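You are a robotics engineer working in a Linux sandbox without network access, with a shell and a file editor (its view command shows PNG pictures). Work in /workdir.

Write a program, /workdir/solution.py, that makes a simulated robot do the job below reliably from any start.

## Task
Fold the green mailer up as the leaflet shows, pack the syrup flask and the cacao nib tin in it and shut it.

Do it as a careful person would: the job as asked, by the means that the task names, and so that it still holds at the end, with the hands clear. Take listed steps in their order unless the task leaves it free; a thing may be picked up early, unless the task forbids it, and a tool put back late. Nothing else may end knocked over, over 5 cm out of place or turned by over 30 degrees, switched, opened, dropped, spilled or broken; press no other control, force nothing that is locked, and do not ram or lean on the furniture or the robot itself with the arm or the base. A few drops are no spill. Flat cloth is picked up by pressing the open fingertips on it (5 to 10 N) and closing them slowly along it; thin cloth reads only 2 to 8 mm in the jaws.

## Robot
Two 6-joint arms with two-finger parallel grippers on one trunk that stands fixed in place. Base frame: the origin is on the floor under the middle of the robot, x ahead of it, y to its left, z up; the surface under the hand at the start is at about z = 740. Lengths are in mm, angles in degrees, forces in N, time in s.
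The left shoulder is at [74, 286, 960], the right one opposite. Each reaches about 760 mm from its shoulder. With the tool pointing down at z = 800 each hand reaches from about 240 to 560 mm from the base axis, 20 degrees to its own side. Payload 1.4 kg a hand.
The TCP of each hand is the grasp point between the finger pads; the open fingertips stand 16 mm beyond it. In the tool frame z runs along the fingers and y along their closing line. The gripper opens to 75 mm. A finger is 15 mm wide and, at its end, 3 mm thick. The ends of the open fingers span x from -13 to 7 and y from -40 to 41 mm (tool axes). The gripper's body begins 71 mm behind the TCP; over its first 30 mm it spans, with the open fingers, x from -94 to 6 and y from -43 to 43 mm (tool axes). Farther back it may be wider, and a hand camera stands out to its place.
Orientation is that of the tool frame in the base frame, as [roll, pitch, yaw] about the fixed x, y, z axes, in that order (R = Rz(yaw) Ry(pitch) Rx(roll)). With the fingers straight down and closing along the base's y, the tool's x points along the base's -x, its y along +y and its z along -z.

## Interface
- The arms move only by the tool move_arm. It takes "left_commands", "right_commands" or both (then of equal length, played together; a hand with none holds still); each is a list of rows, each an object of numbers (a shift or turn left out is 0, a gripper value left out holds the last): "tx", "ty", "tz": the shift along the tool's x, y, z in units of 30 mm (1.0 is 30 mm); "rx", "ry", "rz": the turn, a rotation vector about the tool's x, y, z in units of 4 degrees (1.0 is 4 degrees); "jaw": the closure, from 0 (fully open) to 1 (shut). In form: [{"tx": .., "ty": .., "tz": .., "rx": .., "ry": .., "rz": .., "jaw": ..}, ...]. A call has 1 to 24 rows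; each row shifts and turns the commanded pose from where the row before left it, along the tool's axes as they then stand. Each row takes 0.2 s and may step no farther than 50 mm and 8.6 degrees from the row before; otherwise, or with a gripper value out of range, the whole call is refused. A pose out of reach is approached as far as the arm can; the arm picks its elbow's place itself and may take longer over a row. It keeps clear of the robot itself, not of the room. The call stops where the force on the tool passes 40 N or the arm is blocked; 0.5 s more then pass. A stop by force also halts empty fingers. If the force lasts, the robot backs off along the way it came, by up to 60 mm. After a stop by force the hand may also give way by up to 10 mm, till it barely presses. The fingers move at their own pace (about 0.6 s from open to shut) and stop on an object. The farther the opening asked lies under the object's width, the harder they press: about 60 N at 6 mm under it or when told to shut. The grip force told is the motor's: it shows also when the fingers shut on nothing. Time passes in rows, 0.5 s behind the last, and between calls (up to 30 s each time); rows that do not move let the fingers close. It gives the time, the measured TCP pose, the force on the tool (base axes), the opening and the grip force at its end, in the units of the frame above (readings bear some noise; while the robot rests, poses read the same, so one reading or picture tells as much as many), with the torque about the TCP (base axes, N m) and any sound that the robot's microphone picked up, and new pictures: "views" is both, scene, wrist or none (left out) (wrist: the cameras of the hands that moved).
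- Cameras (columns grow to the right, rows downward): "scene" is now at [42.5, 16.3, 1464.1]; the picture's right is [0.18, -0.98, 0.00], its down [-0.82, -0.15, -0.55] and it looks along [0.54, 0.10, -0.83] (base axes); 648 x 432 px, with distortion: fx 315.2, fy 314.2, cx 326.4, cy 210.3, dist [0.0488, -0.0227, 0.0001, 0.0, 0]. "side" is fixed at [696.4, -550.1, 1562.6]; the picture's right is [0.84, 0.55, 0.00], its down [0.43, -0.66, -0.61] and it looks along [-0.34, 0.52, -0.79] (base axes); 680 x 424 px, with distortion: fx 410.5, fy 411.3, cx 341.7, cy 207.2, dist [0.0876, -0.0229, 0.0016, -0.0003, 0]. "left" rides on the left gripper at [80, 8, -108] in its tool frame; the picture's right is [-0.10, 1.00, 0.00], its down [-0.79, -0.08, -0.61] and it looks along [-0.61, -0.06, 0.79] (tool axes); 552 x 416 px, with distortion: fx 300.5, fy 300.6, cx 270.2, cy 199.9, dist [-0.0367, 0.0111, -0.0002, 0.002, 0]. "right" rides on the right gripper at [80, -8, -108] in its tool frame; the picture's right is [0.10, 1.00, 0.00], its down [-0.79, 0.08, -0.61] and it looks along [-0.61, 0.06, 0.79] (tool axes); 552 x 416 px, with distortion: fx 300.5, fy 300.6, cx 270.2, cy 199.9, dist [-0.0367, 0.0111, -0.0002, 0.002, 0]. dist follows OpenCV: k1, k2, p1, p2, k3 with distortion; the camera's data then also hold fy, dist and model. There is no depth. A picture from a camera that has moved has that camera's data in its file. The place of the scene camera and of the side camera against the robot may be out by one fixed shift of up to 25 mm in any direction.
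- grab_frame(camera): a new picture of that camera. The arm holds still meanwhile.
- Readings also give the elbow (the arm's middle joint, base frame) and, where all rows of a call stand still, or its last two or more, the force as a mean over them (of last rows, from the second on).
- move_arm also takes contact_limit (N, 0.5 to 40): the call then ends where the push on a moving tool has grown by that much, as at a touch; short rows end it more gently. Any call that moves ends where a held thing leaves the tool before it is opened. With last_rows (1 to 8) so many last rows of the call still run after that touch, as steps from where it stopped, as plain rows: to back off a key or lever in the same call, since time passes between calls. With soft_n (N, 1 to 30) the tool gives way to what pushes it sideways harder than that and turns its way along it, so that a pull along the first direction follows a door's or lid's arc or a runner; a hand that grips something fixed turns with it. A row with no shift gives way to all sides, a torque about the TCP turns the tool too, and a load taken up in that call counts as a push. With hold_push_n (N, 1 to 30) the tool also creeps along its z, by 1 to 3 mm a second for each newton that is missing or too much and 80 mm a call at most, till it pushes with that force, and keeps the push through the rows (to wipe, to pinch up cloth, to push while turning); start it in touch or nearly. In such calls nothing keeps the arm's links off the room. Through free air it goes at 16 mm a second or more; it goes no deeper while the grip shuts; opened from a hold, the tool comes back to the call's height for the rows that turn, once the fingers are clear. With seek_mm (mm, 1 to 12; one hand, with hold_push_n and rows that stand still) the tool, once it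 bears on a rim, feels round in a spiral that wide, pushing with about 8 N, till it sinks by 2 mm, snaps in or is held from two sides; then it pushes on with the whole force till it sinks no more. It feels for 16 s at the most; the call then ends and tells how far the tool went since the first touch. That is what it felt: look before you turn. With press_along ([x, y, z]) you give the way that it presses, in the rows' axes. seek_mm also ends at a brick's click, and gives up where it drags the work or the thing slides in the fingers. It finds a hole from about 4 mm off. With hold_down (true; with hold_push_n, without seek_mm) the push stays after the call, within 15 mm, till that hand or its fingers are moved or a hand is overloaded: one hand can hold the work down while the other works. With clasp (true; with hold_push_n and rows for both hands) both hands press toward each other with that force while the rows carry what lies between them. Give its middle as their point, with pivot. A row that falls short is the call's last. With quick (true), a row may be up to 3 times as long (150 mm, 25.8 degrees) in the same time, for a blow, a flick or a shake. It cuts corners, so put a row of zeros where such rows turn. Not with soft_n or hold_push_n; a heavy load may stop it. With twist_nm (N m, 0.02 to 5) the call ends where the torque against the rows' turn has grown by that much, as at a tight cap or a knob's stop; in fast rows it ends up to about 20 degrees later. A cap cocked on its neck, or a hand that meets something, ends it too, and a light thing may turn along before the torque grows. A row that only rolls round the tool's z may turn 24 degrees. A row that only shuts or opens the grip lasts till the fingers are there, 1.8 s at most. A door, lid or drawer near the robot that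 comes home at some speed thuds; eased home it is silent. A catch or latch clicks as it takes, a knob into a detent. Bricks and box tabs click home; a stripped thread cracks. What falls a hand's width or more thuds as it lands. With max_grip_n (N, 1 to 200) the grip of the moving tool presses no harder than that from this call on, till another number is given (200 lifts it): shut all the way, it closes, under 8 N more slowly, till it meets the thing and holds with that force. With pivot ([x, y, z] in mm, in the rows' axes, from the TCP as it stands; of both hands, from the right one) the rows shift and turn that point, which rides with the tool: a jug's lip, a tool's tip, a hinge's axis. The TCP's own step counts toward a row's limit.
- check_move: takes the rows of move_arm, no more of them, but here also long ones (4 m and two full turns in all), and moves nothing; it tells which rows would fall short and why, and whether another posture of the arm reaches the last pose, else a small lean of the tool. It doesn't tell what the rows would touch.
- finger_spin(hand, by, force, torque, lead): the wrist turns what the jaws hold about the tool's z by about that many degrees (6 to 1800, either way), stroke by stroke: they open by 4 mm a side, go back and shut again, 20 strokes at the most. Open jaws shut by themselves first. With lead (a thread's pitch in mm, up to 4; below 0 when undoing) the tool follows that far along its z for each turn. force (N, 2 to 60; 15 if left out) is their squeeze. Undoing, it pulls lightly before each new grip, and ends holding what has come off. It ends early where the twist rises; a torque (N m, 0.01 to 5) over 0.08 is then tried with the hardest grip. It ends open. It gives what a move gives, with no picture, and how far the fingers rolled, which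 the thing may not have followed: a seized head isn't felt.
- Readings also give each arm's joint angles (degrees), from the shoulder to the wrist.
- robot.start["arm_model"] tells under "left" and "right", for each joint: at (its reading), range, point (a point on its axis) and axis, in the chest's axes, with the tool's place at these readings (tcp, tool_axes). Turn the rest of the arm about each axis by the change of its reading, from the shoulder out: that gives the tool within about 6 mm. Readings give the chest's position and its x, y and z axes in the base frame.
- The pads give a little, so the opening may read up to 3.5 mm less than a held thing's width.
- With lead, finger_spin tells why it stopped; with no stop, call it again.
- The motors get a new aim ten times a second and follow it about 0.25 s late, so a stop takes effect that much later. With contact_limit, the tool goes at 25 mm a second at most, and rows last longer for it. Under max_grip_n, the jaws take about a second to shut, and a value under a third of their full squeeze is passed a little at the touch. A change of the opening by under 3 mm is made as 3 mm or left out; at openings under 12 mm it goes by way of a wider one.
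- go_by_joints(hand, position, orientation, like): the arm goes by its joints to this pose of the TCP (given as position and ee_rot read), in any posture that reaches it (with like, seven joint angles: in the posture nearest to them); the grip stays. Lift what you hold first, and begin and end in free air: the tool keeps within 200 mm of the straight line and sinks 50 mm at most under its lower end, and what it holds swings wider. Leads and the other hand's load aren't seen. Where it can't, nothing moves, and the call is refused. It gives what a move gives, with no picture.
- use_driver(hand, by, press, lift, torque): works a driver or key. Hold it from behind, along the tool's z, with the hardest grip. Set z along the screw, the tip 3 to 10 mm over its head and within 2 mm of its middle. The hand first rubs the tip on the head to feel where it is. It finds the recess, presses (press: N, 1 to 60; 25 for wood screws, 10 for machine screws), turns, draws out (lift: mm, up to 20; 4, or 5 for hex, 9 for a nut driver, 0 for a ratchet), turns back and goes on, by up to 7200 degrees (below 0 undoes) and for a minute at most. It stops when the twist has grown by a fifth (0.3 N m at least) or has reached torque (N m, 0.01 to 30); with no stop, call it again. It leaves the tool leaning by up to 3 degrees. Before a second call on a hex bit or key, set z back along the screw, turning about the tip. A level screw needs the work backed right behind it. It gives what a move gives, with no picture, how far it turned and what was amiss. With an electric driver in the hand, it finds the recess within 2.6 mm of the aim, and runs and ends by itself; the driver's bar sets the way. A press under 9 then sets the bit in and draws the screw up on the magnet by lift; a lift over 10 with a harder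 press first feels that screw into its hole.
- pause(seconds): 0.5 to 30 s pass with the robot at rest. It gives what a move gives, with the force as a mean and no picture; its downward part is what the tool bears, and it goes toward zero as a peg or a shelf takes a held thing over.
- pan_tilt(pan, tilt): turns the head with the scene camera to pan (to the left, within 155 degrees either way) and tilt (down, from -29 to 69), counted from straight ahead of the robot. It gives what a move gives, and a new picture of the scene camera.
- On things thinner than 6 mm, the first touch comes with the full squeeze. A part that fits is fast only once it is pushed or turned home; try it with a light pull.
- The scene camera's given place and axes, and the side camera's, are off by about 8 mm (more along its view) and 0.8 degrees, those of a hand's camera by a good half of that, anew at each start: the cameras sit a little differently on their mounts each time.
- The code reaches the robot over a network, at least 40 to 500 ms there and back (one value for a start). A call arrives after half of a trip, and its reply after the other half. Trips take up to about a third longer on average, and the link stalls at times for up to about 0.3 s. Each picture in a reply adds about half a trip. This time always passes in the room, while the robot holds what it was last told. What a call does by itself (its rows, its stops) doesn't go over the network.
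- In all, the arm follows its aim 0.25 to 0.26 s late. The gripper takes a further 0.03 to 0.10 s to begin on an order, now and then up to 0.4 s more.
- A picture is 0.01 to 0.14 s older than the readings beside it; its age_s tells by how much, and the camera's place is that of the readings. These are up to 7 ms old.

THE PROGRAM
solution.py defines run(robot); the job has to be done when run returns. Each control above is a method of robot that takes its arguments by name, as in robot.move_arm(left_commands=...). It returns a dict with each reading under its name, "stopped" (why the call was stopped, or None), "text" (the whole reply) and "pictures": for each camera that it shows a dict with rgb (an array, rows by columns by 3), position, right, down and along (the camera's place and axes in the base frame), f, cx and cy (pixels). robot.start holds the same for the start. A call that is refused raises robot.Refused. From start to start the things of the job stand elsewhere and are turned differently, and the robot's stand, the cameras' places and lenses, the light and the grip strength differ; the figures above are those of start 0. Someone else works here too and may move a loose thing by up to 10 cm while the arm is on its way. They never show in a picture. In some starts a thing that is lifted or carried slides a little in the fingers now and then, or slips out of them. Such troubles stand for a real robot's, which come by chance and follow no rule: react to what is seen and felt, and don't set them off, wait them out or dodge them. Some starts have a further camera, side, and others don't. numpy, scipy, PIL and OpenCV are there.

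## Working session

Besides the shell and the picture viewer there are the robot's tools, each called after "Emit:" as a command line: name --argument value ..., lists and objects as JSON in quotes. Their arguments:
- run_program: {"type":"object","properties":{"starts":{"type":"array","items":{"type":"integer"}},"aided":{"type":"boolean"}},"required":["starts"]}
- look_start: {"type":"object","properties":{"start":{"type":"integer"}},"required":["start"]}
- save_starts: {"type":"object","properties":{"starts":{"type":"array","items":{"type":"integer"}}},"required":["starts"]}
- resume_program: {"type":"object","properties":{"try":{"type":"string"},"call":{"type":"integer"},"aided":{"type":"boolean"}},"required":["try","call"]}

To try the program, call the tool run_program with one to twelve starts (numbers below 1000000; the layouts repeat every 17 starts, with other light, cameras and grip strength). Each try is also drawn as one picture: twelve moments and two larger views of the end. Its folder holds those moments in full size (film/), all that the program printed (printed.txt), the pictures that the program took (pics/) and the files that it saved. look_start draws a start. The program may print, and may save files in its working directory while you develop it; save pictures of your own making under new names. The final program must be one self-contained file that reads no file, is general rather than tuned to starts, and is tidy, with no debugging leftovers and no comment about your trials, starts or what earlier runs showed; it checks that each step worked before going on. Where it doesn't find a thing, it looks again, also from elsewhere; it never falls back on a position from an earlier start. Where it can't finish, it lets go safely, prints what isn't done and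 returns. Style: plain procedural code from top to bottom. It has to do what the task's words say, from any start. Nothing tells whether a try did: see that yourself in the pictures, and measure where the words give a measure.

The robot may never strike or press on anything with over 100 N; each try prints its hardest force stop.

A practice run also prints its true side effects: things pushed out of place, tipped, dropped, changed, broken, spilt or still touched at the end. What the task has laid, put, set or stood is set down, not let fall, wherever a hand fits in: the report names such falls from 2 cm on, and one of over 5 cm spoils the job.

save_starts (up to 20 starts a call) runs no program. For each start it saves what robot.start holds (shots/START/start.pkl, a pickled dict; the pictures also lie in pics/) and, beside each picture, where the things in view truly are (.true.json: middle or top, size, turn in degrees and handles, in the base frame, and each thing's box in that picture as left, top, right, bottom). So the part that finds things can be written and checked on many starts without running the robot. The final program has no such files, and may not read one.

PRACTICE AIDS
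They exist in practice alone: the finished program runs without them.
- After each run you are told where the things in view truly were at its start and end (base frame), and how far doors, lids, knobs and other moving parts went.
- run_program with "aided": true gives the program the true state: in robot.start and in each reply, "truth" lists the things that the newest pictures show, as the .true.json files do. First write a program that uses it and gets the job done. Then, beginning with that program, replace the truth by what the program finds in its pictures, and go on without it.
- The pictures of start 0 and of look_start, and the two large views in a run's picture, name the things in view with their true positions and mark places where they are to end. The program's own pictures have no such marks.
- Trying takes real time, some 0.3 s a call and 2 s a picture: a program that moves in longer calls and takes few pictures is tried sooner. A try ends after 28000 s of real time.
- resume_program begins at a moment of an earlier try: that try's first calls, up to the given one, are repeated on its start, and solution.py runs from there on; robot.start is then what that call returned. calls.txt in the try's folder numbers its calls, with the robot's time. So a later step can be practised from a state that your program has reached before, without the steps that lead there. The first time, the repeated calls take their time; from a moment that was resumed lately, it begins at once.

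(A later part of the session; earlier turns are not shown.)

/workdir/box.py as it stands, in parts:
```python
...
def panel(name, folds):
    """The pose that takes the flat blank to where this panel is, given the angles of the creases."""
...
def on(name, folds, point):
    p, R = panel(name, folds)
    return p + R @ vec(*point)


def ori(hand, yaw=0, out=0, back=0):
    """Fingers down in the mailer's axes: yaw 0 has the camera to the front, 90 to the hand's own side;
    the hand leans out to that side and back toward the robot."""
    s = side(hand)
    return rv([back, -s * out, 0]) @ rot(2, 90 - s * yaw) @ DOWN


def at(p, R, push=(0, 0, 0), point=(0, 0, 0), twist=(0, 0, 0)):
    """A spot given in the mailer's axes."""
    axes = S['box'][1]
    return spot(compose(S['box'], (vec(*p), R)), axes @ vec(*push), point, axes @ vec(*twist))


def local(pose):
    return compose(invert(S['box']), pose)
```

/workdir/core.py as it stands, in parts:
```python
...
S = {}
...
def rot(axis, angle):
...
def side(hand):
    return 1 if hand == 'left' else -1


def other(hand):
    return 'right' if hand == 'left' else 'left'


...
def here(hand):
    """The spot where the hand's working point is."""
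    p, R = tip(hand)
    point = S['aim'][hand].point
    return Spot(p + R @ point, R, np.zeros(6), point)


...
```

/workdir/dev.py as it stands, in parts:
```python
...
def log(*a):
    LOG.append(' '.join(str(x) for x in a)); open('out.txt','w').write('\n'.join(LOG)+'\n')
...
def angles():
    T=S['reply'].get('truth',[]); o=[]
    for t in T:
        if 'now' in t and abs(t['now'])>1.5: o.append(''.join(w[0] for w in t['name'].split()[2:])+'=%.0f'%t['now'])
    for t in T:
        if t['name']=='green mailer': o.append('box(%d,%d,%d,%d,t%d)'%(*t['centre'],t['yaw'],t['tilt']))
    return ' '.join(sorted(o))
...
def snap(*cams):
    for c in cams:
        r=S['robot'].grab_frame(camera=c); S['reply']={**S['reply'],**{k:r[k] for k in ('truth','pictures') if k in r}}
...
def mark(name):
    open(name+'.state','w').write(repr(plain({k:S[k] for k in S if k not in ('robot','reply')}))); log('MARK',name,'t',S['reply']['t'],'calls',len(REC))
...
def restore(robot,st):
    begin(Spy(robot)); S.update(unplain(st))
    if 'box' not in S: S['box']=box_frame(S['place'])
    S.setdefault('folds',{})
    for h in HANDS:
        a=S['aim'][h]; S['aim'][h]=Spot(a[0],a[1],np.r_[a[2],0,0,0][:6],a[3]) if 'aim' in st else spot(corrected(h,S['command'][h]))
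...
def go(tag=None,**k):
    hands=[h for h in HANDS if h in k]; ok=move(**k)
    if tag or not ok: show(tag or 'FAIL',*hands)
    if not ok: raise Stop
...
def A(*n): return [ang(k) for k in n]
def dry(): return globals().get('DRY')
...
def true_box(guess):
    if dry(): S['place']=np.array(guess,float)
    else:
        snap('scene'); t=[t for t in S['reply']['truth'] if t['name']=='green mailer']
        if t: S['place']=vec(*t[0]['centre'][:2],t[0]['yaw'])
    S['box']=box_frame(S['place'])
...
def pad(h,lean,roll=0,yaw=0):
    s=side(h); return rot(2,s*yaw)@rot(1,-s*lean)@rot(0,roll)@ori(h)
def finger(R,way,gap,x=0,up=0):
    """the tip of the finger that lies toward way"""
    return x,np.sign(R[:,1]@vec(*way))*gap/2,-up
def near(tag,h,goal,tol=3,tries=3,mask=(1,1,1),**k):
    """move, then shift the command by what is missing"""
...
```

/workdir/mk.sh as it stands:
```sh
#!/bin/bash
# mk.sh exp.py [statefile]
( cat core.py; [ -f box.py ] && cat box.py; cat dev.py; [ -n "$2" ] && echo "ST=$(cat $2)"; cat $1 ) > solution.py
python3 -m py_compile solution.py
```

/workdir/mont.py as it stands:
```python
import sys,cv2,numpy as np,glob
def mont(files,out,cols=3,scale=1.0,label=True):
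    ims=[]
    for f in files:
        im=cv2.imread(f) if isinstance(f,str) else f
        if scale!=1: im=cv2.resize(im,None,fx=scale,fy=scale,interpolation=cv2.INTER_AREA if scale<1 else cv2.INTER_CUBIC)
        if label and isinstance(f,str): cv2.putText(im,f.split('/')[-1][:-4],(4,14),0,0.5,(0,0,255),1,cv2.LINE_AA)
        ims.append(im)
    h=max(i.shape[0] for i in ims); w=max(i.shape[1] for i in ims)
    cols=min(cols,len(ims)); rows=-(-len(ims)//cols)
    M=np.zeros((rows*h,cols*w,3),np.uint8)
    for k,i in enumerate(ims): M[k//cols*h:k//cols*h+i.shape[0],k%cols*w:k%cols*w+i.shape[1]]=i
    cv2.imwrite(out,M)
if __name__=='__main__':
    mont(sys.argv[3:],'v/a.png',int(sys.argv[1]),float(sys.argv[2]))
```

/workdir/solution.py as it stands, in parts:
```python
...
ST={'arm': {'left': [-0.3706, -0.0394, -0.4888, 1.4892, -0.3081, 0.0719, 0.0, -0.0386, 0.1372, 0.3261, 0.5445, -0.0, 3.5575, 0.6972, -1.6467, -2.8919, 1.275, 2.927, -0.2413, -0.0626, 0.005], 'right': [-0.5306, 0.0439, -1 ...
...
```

```bash
cd /workdir; cat model.py dry.py crop.py
```

```text
"""offline geometry: convex pieces of hands, arms, box; distances; rendering"""
import numpy as np, cv2, itertools
from scipy.spatial import ConvexHull
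from core import *
def cuboid(x,y,z): return np.array(list(itertools.product(x,y,z)),float)
def cyl(a,b,r,n=10):
    a,b=np.array(a,float),np.array(b,float); d=unit(b-a); F=frame(d,vec(1,.3,.2) if abs(d[0])<.8 else vec(0,1,.2))
    c=[r*(np.cos(t)*F[:,0]+np.sin(t)*F[:,1]) for t in np.arange(n)*2*np.pi/n]
    return np.vstack([a+c,b+c])
SECT=[(0,-5,3),(20,-23,5.5),(35,-37,10),(55,-62,19),(70,-90,27),(84,-92,27)]
def hand_parts(h,gap):
    P={}
    for s in (1,-1):
        for k in range(len(SECT)-1):
            P['f%+d.%d'%(s,k)]=np.vstack([cuboid((x,6),(s*gap/2,s*(gap/2+t)),(-d,)) for d,x,t in SECT[k:k+2]])
    P['body']=cuboid((-94,6),(-48,48),(-84,-117))
    P['motor']=cyl((-44,0,-117),(-44,0,-182),31)
    y=8*side(h)
    P['cam']=cuboid((-14,14),(-14,14),(-14,14))@rot(1,-38).T+[86,y,-134]
    P['rod']=cyl((-20,y*.3,-150),(80,y,-140),6,6)
    return P
def arm_parts(h,pose,gap):
    out={k:v@pose[1].T+pose[0] for k,v in hand_parts(h,gap).items()}
    q=ik(h,pose)[0]; p,R,O,A=chain(h,q); O=O[0]; A=A[0]
    out['j5']=cyl(O[4]-A[4]*side(h)*32,O[4]+A[4]*side(h)*88,31); out['l45b']=cyl(O[3],O[4]+A[4]*side(h)*60,30)
    out['j4']=cyl(O[3]-A[3]*38,O[3]+A[3]*38,33)
    out['l45']=cyl(O[3],O[4],30)
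    d=unit(O[3]-O[2]); n=np.cross(A[2],d)
    e=O[2]+ (O[3]-O[2]) - 245*unit(rv(A[2]*13.76)@d)
    out['fore']=cyl(e+40*unit(O[3]-e),O[3],32)
    out['elbow']=cyl(O[2]-A[2]*50,O[2]+A[2]*50,45)
    out['upper']=cyl(O[1],O[2],38)
    return out
PLATE=cuboid((-200,162),(-420,420),(790,893))
def gjk(A,B):
    """distance between convex hulls of point sets (0 if they overlap)"""
    from scipy.optimize import nnls
    v=A.mean(0)-B.mean(0); W=[]
    for it in range(40):
        w=A[np.argmin(A@v)]-B[np.argmax(B@v)]
        if W and v@v-v@w<1e-3*np.sqrt(v@v)+1e-9: break
        W.append(w); M=np.array(W).T
        lam=nnls(np.vstack([M,np.full(len(W),1e4)]),np.r_[0,0,0,1e4])[0]; lam/=lam.sum()
        v=M@lam; W=[x for x,l in zip(W,lam) if l>1e-9]
        if v@v<1e-3: return 0.
    return norm(v)
def depth(A,B):
    D=(A[:,None]-B[None]).reshape(-1,3)
    try: return float(ConvexHull(D).equations[:,3].max())
    except Exception: return 0.
def clearance(P,Q,cap=60):
    """(signed distance, names) of the nearest pair"""
    cs=lambda D:[(k,v,v.mean(0),np.linalg.norm(v-v.mean(0),axis=1).max()) for k,v in D.items()]
    pairs=sorted([(norm(c-d)-r-s,k,l,v,w) for k,v,c,r in cs(P) for l,w,d,s in cs(Q)],key=lambda t:t[0])
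    best=(cap,'','')
    for lb,k,l,v,w in pairs:
        if lb>max(best[0],0): break
        g=gjk(v,w)
        if g==0: g=depth(v,w)
        if g<best[0]: best=(round(g,1),k,l)
    return best
# panels: parent, hinge point, outward direction, polygon (flat coordinates)
PAN={'base':(None,None,None,[(-93.2,-56.5),(93.2,-56.5),(93.2,56.5),(-93.2,56.5)]),
 'fw':('base',(0,-56.5),(0,-1),[(-90,-124.6),(90,-124.6),(90,-56.5),(-90,-56.5)]),
 'bw':('base',(0,56.5),(0,1),[(-90,56.5),(90,56.5),(90,125.6),(-90,125.6)]),
 'l':('bw',(0,125.6),(0,1),[(-83,125.6),(83,125.6),(83,235.3),(-83,235.3)]),
 'tf':('l',(0,235.3),(0,1),[(-77.7,235.3),(77.7,235.3),(77.7,279),(75.5,288),(69,295),(60,297.3),(-60,297.3),(-69,295),(-75.5,288),(-77.7,279)])}
for n,s in (('r',1),('l',-1)):
    m=lambda L:[(s*x,y) for x,y in L]
    PAN[n+'ow']=('base',(s*93.2,0),(s,0),m([(93.2,-57.2),(162.3,-57.2),(162.3,57.2),(93.2,57.2)]))
    PAN[n+'wt']=(n+'ow',(s*162.3,0),(s,0),m([(162.3,-53.2),(169,-53.2),(169,53.2),(162.3,53.2)]))
    PAN[n+'iw']=(n+'wt',(s*169,0),(s,0),m([(169,-53.2),(235.7,-50.8),(235.7,50.8),(169,53.2)]))
    PAN[n+'fe']=('fw',(s*90,0),(s,0),m([(90,-122.5),(120,-121),(143,-108),(143,-62),(140,-58.8),(90,-58.8)]))
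    PAN[n+'be']=('bw',(s*90,0),(s,0),m([(90,122.5),(120,121),(143,108),(143,62),(140,58.8),(90,58.8)]))
    PAN[n+'lw']=('l',(s*82,0),(s,0),m([(82,127),(100,131.7),(112.5,138.3),(125,148.7),(135,161),(142.5,174),(142.5,207.5),(82,229)]))
def panel_poses(A):
    T={}
    for k,(par,c,u,poly) in PAN.items():
        if par is None: T[k]=(np.zeros(3),np.eye(3)); continue
        c=vec(*c,1.4); R=rv(np.cross(vec(*u,0),[0,0,1])*A.get(k,0)); T[k]=compose(T[par],(c-R@c,R))
    return T
def box_parts(A,B=(np.zeros(3),np.eye(3))):
    out={}
    for k,T in panel_poses(A).items():
        T=compose(B,T); out[k]=np.array([(x,y,z) for x,y in PAN[k][3] for z in (0,2.8)])@T[1].T+T[0]
    return out
def render(groups,eye,look,size=(520,420),f=900,base=None,proj=None):
    """groups: list of (dict of point sets, colour); z-buffered"""
    eye=np.array(eye,float); z=unit(np.array(look,float)-eye); x=unit(np.cross(z,[0,1e-3,1])); R=np.column_stack([x,np.cross(z,x),z])
    img=np.full((size[1],size[0],3),235,np.uint8); zb=np.zeros(size[::-1])
    for D,col in groups:
        for P in D.values():
            H=ConvexHull(P); Y=(P-eye)@R
            if Y[:,2].min()<20: continue
            uv=Y[:,:2]/Y[:,2:]*f+np.array(size)/2
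            for s,e in zip(H.simplices,H.equations):
                if e[:3]@eye+e[3]<=0: continue
                a,b=np.clip(uv[s].min(0).astype(int),0,size),np.clip(uv[s].max(0).astype(int)+2,0,size)
                if (b<=a).any(): continue
                m=np.zeros((b-a)[::-1],np.uint8); cv2.fillConvexPoly(m,np.int32((uv[s]-a)*16),1,8,4)
                v,u=np.nonzero(m); u=u+a[0]; v=v+a[1]
                d=np.c_[(u-size[0]/2)/f,(v-size[1]/2)/f,np.ones(len(u))]@(R.T@e[:3])/-(e[:3]@eye+e[3]); d=np.clip(d,1/Y[s,2].max(),1/Y[s,2].min())
                ok=d>zb[v,u]; zb[v[ok],u[ok]]=d[ok]
                img[v[ok],u[ok]]=np.array(col)*(.55+.45*(e[:3]@unit([-.4,.3,.85])))
    return img
def wire(img,pic,cam,D,col,k=1):
    for P in D.values():
        if ((P-cam[0])@cam[1][:,2]).min()<20: continue
        uv=project(pic,cam,P); cv2.polylines(img,[cv2.convexHull(np.int32((uv+.5)*k))],True,col,1,cv2.LINE_AA)
"""python3 dry.py [frames]: run solution.py against a kinematic stand-in and report clearances"""
import sys,os,numpy as np,cv2,pickle
import model
from model import *
from mont import mont
G={'__name__':'dry'}; src=open('solution.py').read(); os.makedirs('drydir',exist_ok=True); st0=pickle.load(open('shots/1/start.pkl','rb')); os.chdir('drydir')
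exec(compile(src,'solution.py','exec'),G); SS=G['S']; G['DRY']=True
want=[int(a) for a in sys.argv[1].split(',')] if len(sys.argv)>1 and sys.argv[1] else []
pend={}; gaps={h:0 for h in HANDS}; now={}; cmd={}; frames=[]; N=[0]; last=[None]
rf=G['rows_for']
def rows_for(h,spots): pend[h]=spots; return rf(h,spots)
G['rows_for']=rows_for; G['show']=lambda tag,*h: print('    ^',tag); G['log']=lambda *a: print('   ',*a); G['ang']=lambda n: SS.get('folds',{}).get(n,0); G['snap']=lambda *a:None
class Fake:
    start=st0; t=0
    def reply(s):
        r=dict(st0,stopped=None,text='',t=round(s.t,1))
        for h in now:
            p,R=G['commanded'](h,now[h]._replace(push=np.zeros(6))); r[h+'_position']=list(p-16*R[:,2]); r[h+'_ee_rot']=list(Rotation.from_matrix(R).as_euler('xyz',degrees=True)); r[h+'_opening']=gaps[h]; r[h+'_ft_force']=list(-now[h].push[:3])
        return r
    def pause(s,**k): s.t+=k['seconds']; return s.reply()
    def __getattr__(s,n): return lambda **k: s.reply()
    def move_arm(s,**k):
        hs=[h for h in HANDS if h+'_commands' in k]; n=len(k[hs[0]+'_commands']); s.t+=.2*n+.8; N[0]+=1
        for h in HANDS: now.setdefault(h,SS['aim'][h])
        for h in hs:
            for r in k[h+'_commands']:
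                assert np.hypot(np.hypot(r['tx'],r['ty']),r['tz'])*30<=50 and np.hypot(np.hypot(r['rx'],r['ry']),r['rz'])*4<=8.6,r
                if 'jaw' in r: gaps[h]=75*(1-r['jaw'])
        w={}; B=SS['box']; A1=SS.get('folds',{})
        state=repr((B,A1)); still=state==last[0]; last[0]=state
        def note(key,v):
            if key not in w or v[0]<w[key][0]: w[key]=v
        for i in sorted(set(range(n-1,-1,-1 if n<8 else -2))):
            for h in hs: now[h]=pend[h][i]
            act={h:arm_parts(h,(now[h].p-now[h].R@now[h].point,now[h].R),gaps[h]) for h in HANDS}
            cp={h:G['commanded'](h,now[h]) for h in HANDS}; com={h:arm_parts(h,cp[h],gaps[h]) for h in HANDS}
            box=box_parts(A1,B)
            note('hands',clearance(act['left'],act['right'],40)+(i,)); note('cmd',clearance(com['left'],com['right'],30)+(i,))
            for h in hs:
                q,m=ik(h,cp[h]); note('ik',(round(m),h[0],np.int32(q),i))
                note('plate',clearance({k:v for k,v in com[h].items() if k not in('upper',)},{'':PLATE},40)+(h[0],i))
                big={k:v for k,v in act[h].items() if not k.endswith('.0')}
                note('table',min((round(v[:,2].min()-740,1),k,h[0],i) for k,v in big.items()))
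            for h in HANDS:
                big={k:v for k,v in act[h].items() if not k.endswith('.0')}
                if i==n-1 or still: note('box'+h[0],clearance(big,box,15)+(i,))
        lim=dict(hands=40,cmd=30,ik=12,plate=40,table=8,boxl=15,boxr=15)
        print(N[0],'t%.0f'%s.t,''.join(h[0] for h in hs),n,*['| %s %s'%(k,' '.join(str(x) for x in v)) for k,v in w.items() if v[0]<lim[k]])
        if N[0] in want:
            g=[(act['left'],(200,140,90)),(act['right'],(90,140,220)),(box,(90,190,90)),({'':PLATE},(120,120,120))]; L=B[0]+[0,0,70]; zoom=float(os.environ.get('Z',750))
            for e in ((-700,0,330),(-80,-750,200),(-60,0,900)):
                im=render(g[:3] if e[0]<-500 else g,L+e,L,(440,360),zoom); cv2.putText(im,str(N[0]),(4,16),0,.6,(0,0,0)); frames.append(im)
        return s.reply()
G['run'](Fake()); os.chdir('..')
if frames: mont(frames,'v/a.png',3)
"""crop.py run scale cols names... : side/scene pictures cropped round the box"""
import sys,json,cv2,numpy as np,glob
from mont import mont
run,half,cols=sys.argv[1],int(sys.argv[2]),int(sys.argv[3]); out=[]
for n in sys.argv[4:]:
    f=glob.glob('runs/%s_*/pics/%03d_*.png'%(run,int(n)))[0]; im=cv2.imread(f); g=(im[...,1]>1.15*im[...,2].astype(float))&(im[...,1]>1.15*im[...,0].astype(float))&(im[...,1]>35)
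    if 'side' in f or 'scene' in f:
        k,l,st,c=cv2.connectedComponentsWithStats(cv2.dilate(np.uint8(g),np.ones((3,3)))); u,v=c[1+np.argmax(st[1:,4])].astype(int)
        u=min(max(u,half),im.shape[1]-half); v=min(max(v,half),im.shape[0]-half)
        im=im[v-half:v+half,u-half:u+half]
    im=cv2.resize(im,(420,420) if im.shape[0]==im.shape[1] else (420,316),interpolation=cv2.INTER_CUBIC); im=np.uint8(255*(im/255.)**.7)
    im=cv2.copyMakeBorder(im,0,420-im.shape[0],0,0,0); cv2.putText(im,n,(4,16),0,.6,(0,0,255)); out.append(im)
mont(out,'v/a.png',cols)
```

View /workdir/start0/pics/000_side.png

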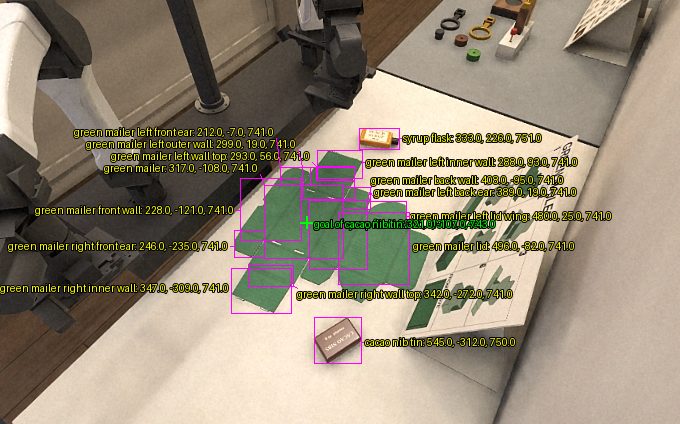

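```bash
cd /workdir
cat > e14.py <<'E'
def F(**k): S['folds'].update(k)
def holder(b,x=25,lean=22):
    s=side(b); Rb=ori(b,90,lean,8)
    return lambda z,F=0,N=0: at((-s*x-s*z*.15,-5,z),Rb,(s*N,0,-F))
def hold(b,**k):
    H=holder(b,**k); go(gap=56,**{b:[H(130),H(40)]}); go('hold',step=15,**{b:[H(9),H(5,20)]})
def unhold(b,**k):
    H=holder(b,**k); go(**{b:[H(8),H(130)]})
def sweep(a,t):
    s=-side(a); wall='bw' if t>0 else 'fw'; ear=('r' if s>0 else 'l')+wall[0]+'e'; R=ori(a,-90,43)
    def E(e,f,F):
        f={wall:f,ear:e}; n=panel(ear,f)[1][:,2]
        return at(on(ear,f,(s*128,t*83,-3)),R,F*n)
    go(gap=0,**{a:[at((s*185,t*95,60),R),at((s*165,t*98,27),R),at((s*128,t*98,27),R)]})
    F(**{wall:84,ear:45}); go('e45',step=12,**{a:[E(0,76,1),E(20,84,3.5),E(45,84,3.7)]})
    F(**{wall:78,ear:135}); near('e135',a,[E(70,82,3.7),E(95,80,3.7),E(115,80,3.7),E(135,80,3.7)],step=12,mask=(1,0,0),tol=4); snap('side')
    F(**{wall:68,ear:70}); go('out',step=20,**{a:[E(110,82,2),E(80,82,0),at((s*150,t*30,45),R)]})
def door(a):
    b=other(a); s=-side(a); w='r' if s>0 else 'l'; n=(w+'ow',w+'wt',w+'iw'); gap=40
    def P(R,x,z,N=0,T=0,gap=40): return at((s*x,-5,z),R,(-s*N,0,T),finger(R,(s,0,-.5),gap,5))
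    R1=pad(a,12,5,10); R2=pad(a,30,5,10); R3=pad(a,55,5,10)
    go(gap=gap,**{a:[at((s*200,0,70),ori(a,-70,35)),P(R1,245,60)]})
    go('down',step=20,**{a:[P(R1,243,14),P(R1,243,0,0,-2.5)]}); z0=local(here(a))[0][2]
    go('lift',step=4,**{a:[P(R1,236,z0,2,-2.5),P(R1,236,z0,3.5,-2.5),P(R1,236,z0,3,0),P(R1,235,z0+16,3,1)]})
    go('off',step=12,**{a:[P(R1,235,z0+16),P(R1,250,z0+18),P(R2,246,z0+10),P(R2,244,z0+1,0,-2.5)]})
    go('scoop',step=6,**{a:[P(R2,236,z0+1,3.5,-2.5),P(R3,235,z0+2,3.5,-2),P(R3,215,z0+2,2.5,-1)]})
    def D(angle,r,lean,F):
        c,n_=np.cos(np.radians(angle)),np.sin(np.radians(angle))
        return P(rot(0,angle/8)@pad(a,lean),93.2+r*c+1.4*n_,1.4+r*n_-1.4*c,F*n_,F*c,75)
    go('raise',step=12,gap=75,gradual=True,**{a:D(20,85,60,1)})
    F(**{n[0]:60}); go('raise',step=12,**{a:[D(35,72,60,2),D(60,64,60,3)]})
    F(**{n[0]:100}); near('over',a,[D(90,60,60,3.5),D(102,60,60,3.5)],step=12,mask=(1,0,0)); snap('side')
    F(**{n[0]:48}); go('back',step=20,**{a:[D(80,62,60,2),D(55,66,62,0),D(35,76,66,0)]})
def rails(b):
    s=-side(b); R=ori(b,-90,45); P=lambda z,F=0: at((s*66,0,z),R,(0,0,-F),(-5,0,0))
    go(gap=75,**{b:[at((s*60,0,140),ori(b,0,30,10)),P(115),P(90)]}); snap('side')
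    go('touch',step=8,**{b:[P(76),P(72,10)]})
    F(fw=90,bw=90); go('rails',step=2,gap=30,gradual=True,**{b:P(62,15)}); snap('side',b)
def W(a,lean,x,z,N=0,T=0,gap=58):
    s=-side(a); R=rot(0,17)@pad(a,lean); return at((s*x,-14,z),R,(-s*N,0,-T),finger(R,(s,0,-.5),gap))
def wrap(a):
    b=other(a); s=-side(a); w='r' if s>0 else 'l'; n=(w+'ow',w+'wt',w+'iw')
    def G(*f): S['folds'].update(zip(n,f))
    G(75,0,0); go('w1',step=15,gap=58,**{a:[W(a,66,150,45),W(a,62,118,50,1.5)]})
    G(90,25,10); near('w2',a,W(a,55,98,52,4,1),step=12,mask=(1,0,1)); snap('side')
    G(90,65,15); go('w3',step=12,**{a:W(a,25,98,56,2,3)}); snap('side')
    G(90,90,30); go('w4',step=12,**{a:W(a,0,98,55,0,4)}); snap('side',b); mark('w4')
    G(90,90,60); go('w5',step=6,gap=44,gradual=True,**{a:W(a,0,97,35,0,4,44)}); snap('side',b)
    G(90,90,80); go('w6',step=3,gap=22,gradual=True,**{a:W(a,0,96,24,0,2,22)}); mark('w6')
    go('w7',gap=0,max_grip_n=20,rest=6,**{a:W(a,0,96,22,0,1,10)}); snap('side',b); log(angles()); mark('w7')
    go('w8',gap=0,max_grip_n=200,rest=6,**{a:W(a,0,96,22,0,1,10)}); snap('side',b); log(angles())
    go('open',gap=50,rest=3,**{a:W(a,0,96,22,0,0,10)}); snap('side',b); log(angles())
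def main(robot):
    restore(robot,ST); S['folds']=dict(fw=70,bw=56); true_box((368,8,-90))
    go(left=at((-200,30,130),ori('left',-60,30)))
    hold('right'); sweep('left',1); sweep('left',-1); snap('scene'); mark('lears')
    if not dry() and min(A('lfe','lbe'))<50: return
    unhold('right'); go(right=at((200,30,130),ori('right',-60,30)),left=[at((-150,0,140),ori('left',0,20))]); true_box((368,8,-90))
    hold('left'); sweep('right',-1); sweep('right',1); snap('scene'); mark('rears')
    door('right'); snap('scene'); mark('rdoor')
    unhold('left'); rails('left'); mark('rails')
    if not dry() and min(A('fw','bw'))<78: return
    wrap('right')
E
./mk.sh e14.py runs/030_start1/walls.state; python3 dry.py 2>&1 | cut -c1-230
```

```text
1 t3 l 10
2 t7 r 17
3 t10 r 12 | boxr 6.9 f+1.3 fw 11
    ^ hold
4 t13 l 9 | boxl 3.9 f+1.1 lbe 8 | boxr 6.9 f+1.3 fw 0
5 t15 l 8 | boxl 4.3 f+1.1 lbe 7 | boxr 6.9 f+1.3 fw 7
    ^ e45
6 t18 l 8 | boxl -5.1 body llw 7 | boxr 6.9 f+1.3 fw 7
    e135 t 17.6 l [-66.6  29.9  32. ] bias [0. 0. 0.] F [-2.6 -2.6  0.5] o0 | 
7 t20 l 7 | boxr 6.9 f+1.3 fw 6
    ^ out
8 t22 l 8 | boxl 14.2 f-1.1 lfe 7 | boxr 6.9 f+1.3 fw 1
9 t25 l 8 | boxl 4.3 f-1.1 lfe 7 | boxr -7.9 f+1.4 fw 7
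    ^ e45
10 t27 l 8 | ik 9 l [ 15  33 137  -2  46 108] 7 | boxl 9.1 f+1.1 lfe 7 | boxr -1.4 f+1.3 fw 7
    e135 t 27.0 l [-66.3 -30.2  32.5] bias [0. 0. 0.] F [-2.6  2.6  0.5] o0 | 
11 t29 l 7 | ik 11 l [ 13  33 136  -1  46 106] 0 | boxr 9.0 f+1.4 fw 6
    ^ out
    MARK lears t 29.2 calls 11
12 t32 r 8 | boxr 9.5 f+1.3 fw 1
13 t37 lr 22
14 t41 l 17
15 t44 l 10 | boxl 9.0 f-1.4 fw 9
    ^ hold
16 t46 r 9 | boxl 9.0 f-1.4 fw 0 | boxr 12.7 f+1.1 rfe 8
17 t49 r 8 | boxl -7.9 f-1.4 fw 7 | boxr 4.3 f+1.1 rfe 7
    ^ e45
18 t51 r 8 | ik 4 r [ 19  32 140  -9  46 114] 7 | boxl -1.4 f-1.3 fw 7 | boxr 9.1 f-1.1 rfe 7
    e135 t 51.2 r [ 66. -29.  33.] bias [0. 0. 0.] F [2.6 2.6 0.5] o0 | 
19 t53 r 7 | ik 6 r [ 17  32 139  -8  46 112] 0 | boxl 9.0 f-1.4 fw 6
    ^ out
20 t56 r 8 | boxl 9.0 f-1.4 fw 1 | boxr 12.7 f-1.1 rbe 7
21 t58 r 8 | boxl 9.0 f-1.4 fw 7 | boxr 4.3 f-1.1 rbe 7
    ^ e45
22 t61 r 8 | ik 7 r [ 15  39 121  -1  48 111] 7 | boxl 9.0 f-1.4 fw 7 | boxr -5.1 body rlw 7
    e135 t 60.6 r [67.1 28.2 31.1] bias [0. 0. 0.] F [ 2.6 -2.6  0.5] o0 | 
23 t63 r 7 | ik 8 r [ 14  38 123   0  47 109] 0 | boxl 9.0 f-1.4 fw 6
    ^ out
    MARK rears t 62.8 calls 23
24 t66 r 14 | boxl 9.0 f-1.4 fw 1
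25 t68 r 4 | boxl 9.0 f-1.4 fw 0
    ^ down
26 t71 r 9 | boxl 9.0 f-1.4 fw 0
    ^ lift
27 t73 r 9 | boxl 9.0 f-1.4 fw 0
    ^ off
28 t76 r 10 | boxl 9.0 f-1.4 fw 1 | boxr 6.5 f-1.1 riw 9
    ^ scoop
29 t78 r 5 | table 2.7 f-1.1 r 0 | boxl 9.0 f-1.4 fw 0 | boxr -0.1 f-1.1 riw 0
    ^ raise
30 t80 r 6 | boxl 9.0 f-1.4 fw 5 | boxr 8.2 f-1.1 riw 5
    ^ raise
31 t82 r 5 | hands 15.5 body f+1.0 4 | cmd 26.3 j5 f+1.0 4 | boxl 9.0 f-1.4 fw 4 | boxr -4.6 f+1.1 riw 4
    over t 81.6 r [82.5 -5.4 59.7] bias [0. 0. 0.] F [ 3.4 -0.   0.7] o75 | 
32 t84 r 6 | hands 26.7 body f+1.0 0 | boxl 9.0 f-1.4 fw 5
    ^ back
    MARK rdoor t 83.6 calls 32
33 t86 l 7 | boxl 9.3 f-1.3 fw 0
34 t91 l 24
35 t93 l 4 | ik 10 l [ 13  21 126  17  46 107] 2
36 t95 l 6 | ik 10 l [ 13  27 128  10  46 107] 0 | boxl 3.2 f-1.1 lbe 5
    ^ touch
37 t97 l 5 | ik 10 l [ 13  32 130  11  56 107] 0 | boxl 1.0 f+1.1 lfe 4
    ^ rails
    MARK rails t 96.8 calls 37
38 t99 r 5 | boxl 1.0 f+1.1 lfe 4 | boxr -12.7 f+1.2 riw 4
    ^ w1
39 t100 r 3 | boxl 1.0 f+1.1 lfe 2 | boxr 4.3 body rlw 2
    w2 t 100.0 r [ 98.6 -14.3  51.2] bias [0. 0. 0.] F [4. 0. 1.] o58 | 
40 t102 r 5 | plate 39.8 cam  r 4 | boxl 1.0 f+1.1 lfe 4 | boxr -0.4 f-1.4 rlw 4
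    ^ w3
41 t103 r 4 | plate 37.9 cam  r 2 | boxl 1.0 f+1.1 lfe 3 | boxr -2.5 j5 tf 3
    ^ w4
    MARK w4 t 103.4 calls 41
42 t105 r 4 | plate 37.4 cam  r 3 | boxl 1.0 f+1.1 lfe 3 | boxr -6.9 f-1.1 rfe 3
    ^ w5
43 t107 r 4 | plate 38.1 cam  r 0 | boxl 1.0 f+1.1 lfe 3 | boxr -8.8 f-1.2 rfe 3
    ^ w6
    MARK w6 t 106.6 calls 43
44 t109 r 7 | boxl 1.0 f+1.1 lfe 0 | boxr -8.7 f+1.2 riw 0
    ^ w7
    
    MARK w7 t 108.8 calls 44
45 t111 r 7 | boxl 1.0 f+1.1 lfe 0 | boxr -8.7 f+1.2 riw 0
    ^ w8
    
46 t113 r 4 | boxl 1.0 f+1.1 lfe 0 | boxr -6.9 j5 tf 0
    ^ open
    
```

```bash
cd /workdir; python3 - <<'E'
s=open('e14.py').read()
s=s.replace("at((-s*x-s*z*.15,-5,z),Rb,(s*N,0,-F))","at((-s*x-s*z*.15,6,z),Rb,(s*N,0,-F))").replace("go(gap=56,**{b:[H(130),H(40)]})","go(gap=46,**{b:[H(130),H(40)]})")
s=s.replace("R=ori(a,-90,43)","R=rot(2,-s*14)@ori(a,-90,43)")
s=s.replace("R=rot(0,17)@pad(a,lean)","R=rot(0,20)@pad(a,lean)")
s=s.replace("R=ori(b,-90,45); P=","R=rot(2,-s*5)@ori(b,-90,45); P=")
s=s.replace("def G(*f): S['folds'].update(zip(n,f))","def G(*f): S['folds'].update(zip(n,f)); F(**{w+'fe':90,w+'be':90})")
open('e14.py','w').write(s)
E
./mk.sh e14.py runs/030_start1/walls.state; Z=1100 python3 dry.py 6,37,41 2>&1 | cut -c1-230 | grep -v '^ '
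```

```text
1 t3 l 10
2 t7 r 17
3 t10 r 12 | boxr 14.4 f+1.1 base 11
4 t13 l 11 | ik 7 l [  2  44 115   4  49 111] 10 | boxl 0.9 f+1.1 lbe 10 | boxr 14.4 f+1.1 base 0
5 t16 l 8 | ik 5 l [  5  36 133  -3  46 113] 7 | boxl 1.7 f+1.1 lbe 7 | boxr 13.2 j5 tf 7
6 t18 l 8 | ik -8 l [ 14  35 132 -17  53 126] 7 | boxl 10.1 body llw 7 | boxr 14.4 f+1.1 base 7
7 t20 l 7 | ik -7 l [ 13  34 134 -16  52 124] 0 | boxr 14.4 f+1.1 base 6
8 t23 l 8 | ik 4 l [  4  27 165 -29  49 114] 7 | plate 22.7 body  l 7 | boxr 14.4 f+1.1 base 1
9 t25 l 8 | ik 2 l [  5  28 149 -21  48 115] 7 | boxl 6.7 f-1.1 lfe 7 | boxr 7.9 f+1.4 fw 7
10 t27 l 8 | ik -11 l [ 18  30 150 -25  51 129] 7 | boxl 6.6 f+1.1 lfe 7 | boxr 14.4 f+1.4 fw 7
11 t30 l 7 | ik -9 l [ 16  30 149 -24  51 127] 0 | boxr 14.4 f+1.1 base 6
12 t32 r 8
13 t37 lr 22
14 t41 l 17
15 t44 l 11 | boxl 14.4 f-1.1 base 10
16 t47 r 11 | ik -4 r [ 10  27 168 -39  51 122] 10 | plate 13.6 body  r 10 | boxl 14.4 f-1.1 base 0
17 t50 r 8 | ik -4 r [  9  28 152 -28  49 121] 7 | plate 32.6 j4  r 1 | boxl 7.9 f-1.4 fw 7 | boxr 6.7 f+1.1 rfe 7
18 t52 r 8 | ik -17 r [ 22  30 152 -31  52 134] 7 | boxl 14.4 f-1.4 fw 7 | boxr 6.6 f-1.1 rfe 7
19 t54 r 7 | ik -15 r [ 20  30 151 -30  52 132] 0 | boxl 14.4 f-1.1 base 6
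20 t57 r 8 | ik 2 r [  4  42 118   0  49 115] 7 | boxl 14.4 f-1.1 base 1 | boxr 8.0 f-1.1 rbe 7
21 t59 r 8 | ik 0 r [  8  35 136 -10  46 117] 7 | boxl 11.8 j5 tf 7 | boxr 1.7 f-1.1 rbe 7
22 t62 r 8 | ik -13 r [ 17  34 135 -23  54 131] 7 | boxl 14.4 f-1.1 base 7 | boxr 10.1 body rlw 7
23 t64 r 7 | ik -12 r [ 16  34 136 -22  53 129] 0 | boxl 14.4 f-1.1 base 6
24 t68 r 15 | boxl 14.4 f-1.1 base 0
25 t69 r 4 | boxl 14.4 f-1.1 base 0
26 t72 r 9 | boxl 14.4 f-1.1 base 0
27 t74 r 9 | boxl 14.4 f-1.1 base 0
28 t77 r 10 | boxl 14.4 f-1.1 base 1 | boxr 6.5 f-1.1 riw 9
29 t79 r 5 | table 2.7 f-1.1 r 0 | boxl 14.4 f-1.1 base 0 | boxr -0.1 f-1.1 riw 0
30 t81 r 6 | boxl 14.4 f-1.1 base 5 | boxr 8.2 f-1.1 riw 5
31 t83 r 5 | hands 15.7 body f+1.0 4 | boxl 14.4 f-1.1 base 4 | boxr -4.6 f+1.1 riw 4
32 t85 r 6 | hands 27.0 body f+1.0 0 | boxl 14.4 f-1.1 base 5
33 t87 l 8
34 t93 l 24
35 t95 l 5 | ik 3 l [ 14  18 131  10  48 115] 3
36 t97 l 6 | ik 2 l [ 14  29 135   4  56 115] 5 | boxl 2.7 f+1.1 lfe 5
37 t98 l 5 | ik 2 l [ 14  29 135   4  57 115] 0 | boxl -0.7 f+1.1 lfe 4
38 t100 r 6 | boxl -0.7 f+1.1 lfe 5 | boxr -12.9 f+1.2 riw 5
39 t102 r 3 | boxl -0.7 f+1.1 lfe 2 | boxr 7.4 f+1.1 riw 2
40 t104 r 5 | plate 34.0 cam  r 4 | boxl -0.7 f+1.1 lfe 4 | boxr 3.8 f-1.4 rlw 4
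41 t105 r 4 | plate 32.0 cam  r 2 | boxl -0.7 f+1.1 lfe 3 | boxr 3.6 f-1.1 row 3
42 t107 r 4 | plate 31.6 cam  r 3 | boxl -0.7 f+1.1 lfe 3 | boxr 2.4 f-1.2 row 3
43 t108 r 4 | plate 32.4 cam  r 0 | boxl -0.7 f+1.1 lfe 3 | boxr 1.4 f-1.2 row 3
44 t111 r 7 | plate 37.3 cam  r 0 | boxl -0.7 f+1.1 lfe 0 | boxr -8.9 f+1.2 riw 0
45 t113 r 7 | plate 37.3 cam  r 0 | boxl -0.7 f+1.1 lfe 0 | boxr -8.9 f+1.2 riw 0
46 t114 r 4 | plate 39.5 cam  r 0 | boxl -0.7 f+1.1 lfe 0 | boxr 3.7 j5 tf 0
```

View /workdir/v/a.png

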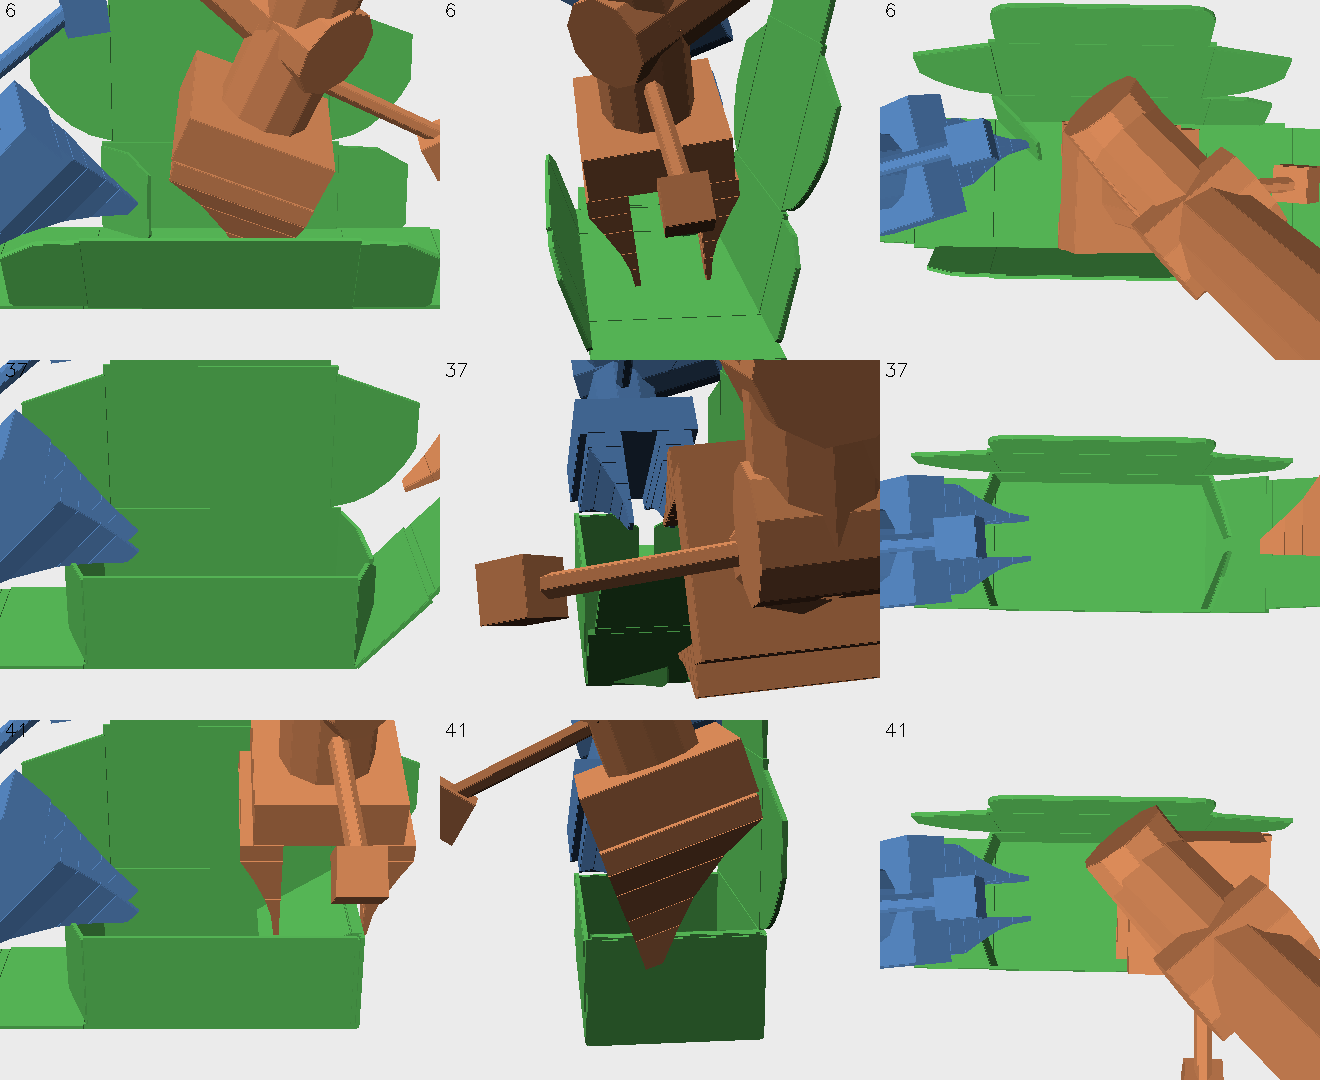

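```bash
cd /workdir; python3 - <<'E'
s=open('e14.py').read()
s=s.replace("R=rot(2,-s*14)@ori(a,-90,43)","R=rot(2,-s*14)@ori(a,-66,43) if t>0 else ori(a,-78,43)")
s=s.replace("R=rot(2,-s*5)@ori(b,-90,45); P=","R=ori(b,-90,45); P=")
open('e14.py','w').write(s)
E
./mk.sh e14.py runs/030_start1/walls.state; Z=1100 python3 dry.py 2>&1 | cut -c1-230 | grep -v '^ ' | head -24
```

```text
1 t3 l 10
2 t7 r 17
3 t10 r 12 | boxr 14.4 f+1.1 base 11
4 t13 l 8 | boxl -0.7 f+1.1 lbe 7 | boxr 14.4 f+1.1 base 1
5 t15 l 8 | boxl 1.2 f+1.1 lbe 7 | boxr 13.2 j5 tf 7
6 t17 l 8 | boxl 8.0 body llw 7 | boxr 14.4 f+1.1 base 7
7 t20 l 7 | boxr 14.4 f+1.1 base 6
8 t22 l 8 | boxl 14.8 f-1.1 lfe 7 | boxr 14.4 f+1.1 base 1
9 t24 l 8 | boxl 4.7 f-1.1 lfe 7 | boxr 7.9 f+1.4 fw 7
10 t27 l 8 | boxl 8.9 f+1.1 lfe 7 | boxr 14.4 f+1.4 fw 7
11 t29 l 7 | boxr 14.4 f+1.1 base 6
12 t31 r 8
13 t37 lr 22
14 t41 l 17
15 t44 l 11 | boxl 14.4 f-1.1 base 10
16 t46 r 9 | boxl 14.4 f-1.1 base 0 | boxr 13.3 f+1.1 rfe 8
17 t49 r 8 | boxl 7.9 f-1.4 fw 7 | boxr 4.7 f+1.1 rfe 7
18 t51 r 8 | boxl 14.4 f-1.4 fw 7 | boxr 8.9 f-1.1 rfe 7
19 t53 r 7 | boxl 14.4 f-1.1 base 6
20 t56 r 8 | boxl 14.4 f-1.1 base 1 | boxr 6.6 f-1.1 rbe 7
21 t58 r 8 | boxl 11.8 j5 tf 7 | boxr 1.2 f-1.1 rbe 7
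22 t61 r 8 | boxl 14.4 f-1.1 base 7 | boxr 8.0 body rlw 7
23 t63 r 7 | boxl 14.4 f-1.1 base 6
24 t66 r 12 | boxl 14.4 f-1.1 base 1
```

```bash
cd /workdir; sed -i 's/t\*98,27/t*103,27/g' e14.py; ./mk.sh e14.py runs/030_start1/walls.state; python3 dry.py 2>&1 | cut -c1-230 | grep -E 'ik|plate' | head
```

```text
35 t93 l 4 | ik 10 l [ 13  21 126  17  46 107] 2
36 t95 l 6 | ik 10 l [ 13  27 128  10  46 107] 0 | boxl 3.2 f-1.1 lbe 5
37 t97 l 5 | ik 10 l [ 13  32 130  11  56 107] 0 | boxl 1.0 f+1.1 lfe 4
40 t102 r 5 | plate 34.0 cam  r 4 | boxl 1.0 f+1.1 lfe 4 | boxr 3.8 f-1.4 rlw 4
41 t103 r 4 | plate 32.0 cam  r 2 | boxl 1.0 f+1.1 lfe 3 | boxr 3.6 f-1.1 row 3
42 t105 r 4 | plate 31.6 cam  r 3 | boxl 1.0 f+1.1 lfe 3 | boxr 2.4 f-1.2 row 3
43 t107 r 4 | plate 32.4 cam  r 0 | boxl 1.0 f+1.1 lfe 3 | boxr 1.4 f-1.2 row 3
44 t109 r 7 | plate 37.3 cam  r 0 | boxl 1.0 f+1.1 lfe 0 | boxr -8.9 f+1.2 riw 0
45 t111 r 7 | plate 37.3 cam  r 0 | boxl 1.0 f+1.1 lfe 0 | boxr -8.9 f+1.2 riw 0
46 t113 r 4 | plate 39.5 cam  r 0 | boxl 1.0 f+1.1 lfe 0 | boxr 3.7 j5 tf 0
```

Emit:
resume_program --try "runs/030_start1" --call 54 --aided true

```text
start 1: the program crashed; ended at 223 s after 52 calls; force stops 0; side effects: kit box right side is still touched; kit box left side is still touched; kit box left front ear is still touched; picture: runs/035_start1/film.png
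truly, at the start (base frame, mm): green mailer middle [377.0, 31.0, 741.0], turned -87.0 degrees; syrup flask middle [363.0, 335.0, 751.0], turned 62.0 degrees; green mailer inside top [381.0, 31.0, 743.0], turned -87.0 degrees; cacao nib tin middle [369.0, -333.0, 750.0], turned 85.0 degrees; green mailer left outer wall middle [370.0, 159.0, 741.0], turned to -0.0 degrees (shut 90.0, open 0.0); green mailer left wall top middle [368.0, 197.0, 741.0], turned to 0.0 degrees (shut 90.0, open 0.0); green mailer right front ear middle [294.0, -89.0, 741.0], turned to -0.0 degrees (shut 90.0, open 0.0); green mailer left inner wall middle [366.0, 234.0, 741.0], turned to 0.0 degrees (shut 90.0, open 0.0); green mailer right outer wall middle [384.0, -97.0, 741.0], turned to -0.0 degrees (shut 90.0, open 0.0); green mailer right wall top middle [386.0, -134.0, 741.0], turned to 0.0 degrees (shut 90.0, open 0.0); green mailer left front ear middle [281.0, 141.0, 741.0], turned to -0.0 degrees (shut 90.0, open 0.0); green mailer right inner wall middle [388.0, -172.0, 741.0], turned to 0.0 degrees (shut 90.0, open 0.0); green mailer left back ear middle [460.0, 151.0, 741.0], turned to 0.0 degrees (shut 90.0, open 0.0); green mailer front wall middle [287.0, 26.0, 741.0], turned to 0.0 degrees (shut 90.0, open 0.0); green mailer right back ear middle [473.0, -79.0, 741.0], turned to 0.0 degrees (shut 90.0, open 0.0); green mailer back wall middle [468.0, 36.0, 741.0], turned to -0.0 degrees (shut 90.0, open 0.0)
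truly, at the end (base frame, mm): green mailer middle [341.0, -9.0, 742.0], turned -90.0 degrees; syrup flask middle [363.0, 335.0, 751.0], turned 62.0 degrees; green mailer inside top [345.0, -9.0, 744.0], turned -90.0 degrees; cacao nib tin middle [369.0, -333.0, 750.0], turned 85.0 degrees; green mailer left outer wall middle [341.0, 119.0, 741.0], turned to 0.5 degrees (shut 90.0, open 0.0); green mailer right wall top middle [341.0, -152.0, 796.0], turned to 0.8 degrees (shut 90.0, open 0.0); green mailer right inner wall middle [341.0, -177.0, 823.0], turned to 0.7 degrees (shut 90.0, open 0.0); green mailer left wall top middle [341.0, 157.0, 742.0], turned to 0.8 degrees (shut 90.0, open 0.0); green mailer left front ear middle [293.0, 98.0, 779.0], turned to 48.0 degrees (shut 90.0, open 0.0); green mailer right outer wall middle [341.0, -126.0, 768.0], turned to 46.1 degrees (shut 90.0, open 0.0); green mailer left back ear middle [403.0, 96.0, 780.0], turned to 53.7 degrees (shut 90.0, open 0.0); green mailer right back ear middle [402.0, -112.0, 782.0], turned to 56.4 degrees (shut 90.0, open 0.0); green mailer left inner wall middle [341.0, 194.0, 743.0], turned to 0.9 degrees (shut 90.0, open 0.0); green mailer right front ear middle [298.0, -104.0, 782.0], turned to 78.3 degrees (shut 90.0, open 0.0); green mailer right lid wing middle [476.0, -116.0, 839.0], turned to 0.1 degrees (shut 90.0, open 0.0); green mailer front wall middle [275.0, -9.0, 775.0], turned to 73.0 degrees (shut 90.0, open 0.0)
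truly, parts that move: green mailer left outer wall turns from 90 (shut) to 0 (open) degrees: -0 at the start, -0 to 0.5 on the way, 0.5 at the end; green mailer left wall top turns from 90 (shut) to 0 (open) degrees: 0 at the start, 0 to 0.9 on the way, 0.8 at the end; green mailer right front ear turns from 90 (shut) to 0 (open) degrees: -0 at the start, -1.1 to 144.3 on the way, 78.3 at the end; green mailer left inner wall turns from 90 (shut) to 0 (open) degrees: 0 at the start, 0 to 1 on the way, 0.9 at the end; green mailer right outer wall turns from 90 (shut) to 0 (open) degrees: -0 at the start, -0 to 101.1 on the way, 46.1 at the end; green mailer right wall top turns from 90 (shut) to 0 (open) degrees: 0 at the start, -7.3 to 5.9 on the way, 0.8 at the end; green mailer left front ear turns from 90 (shut) to 0 (open) degrees: -0 at the start, -1.4 to 140.1 on the way, 48 at the end; green mailer right inner wall turns from 90 (shut) to 0 (open) degrees: 0 at the start, -6.6 to 5.1 on the way, 0.7 at the end
Traceback (most recent call last):
  File "solution.py", line 498, in run
    try: main(robot)
         ~~~~^^^^^^^
  File "solution.py", line 590, in main
    if not dry() and min(A('fw','bw'))<78: return
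                     ~~~^^^^^^^^^^^^^^
TypeError: '<' not supported between instances of 'NoneType' and 'float'
```

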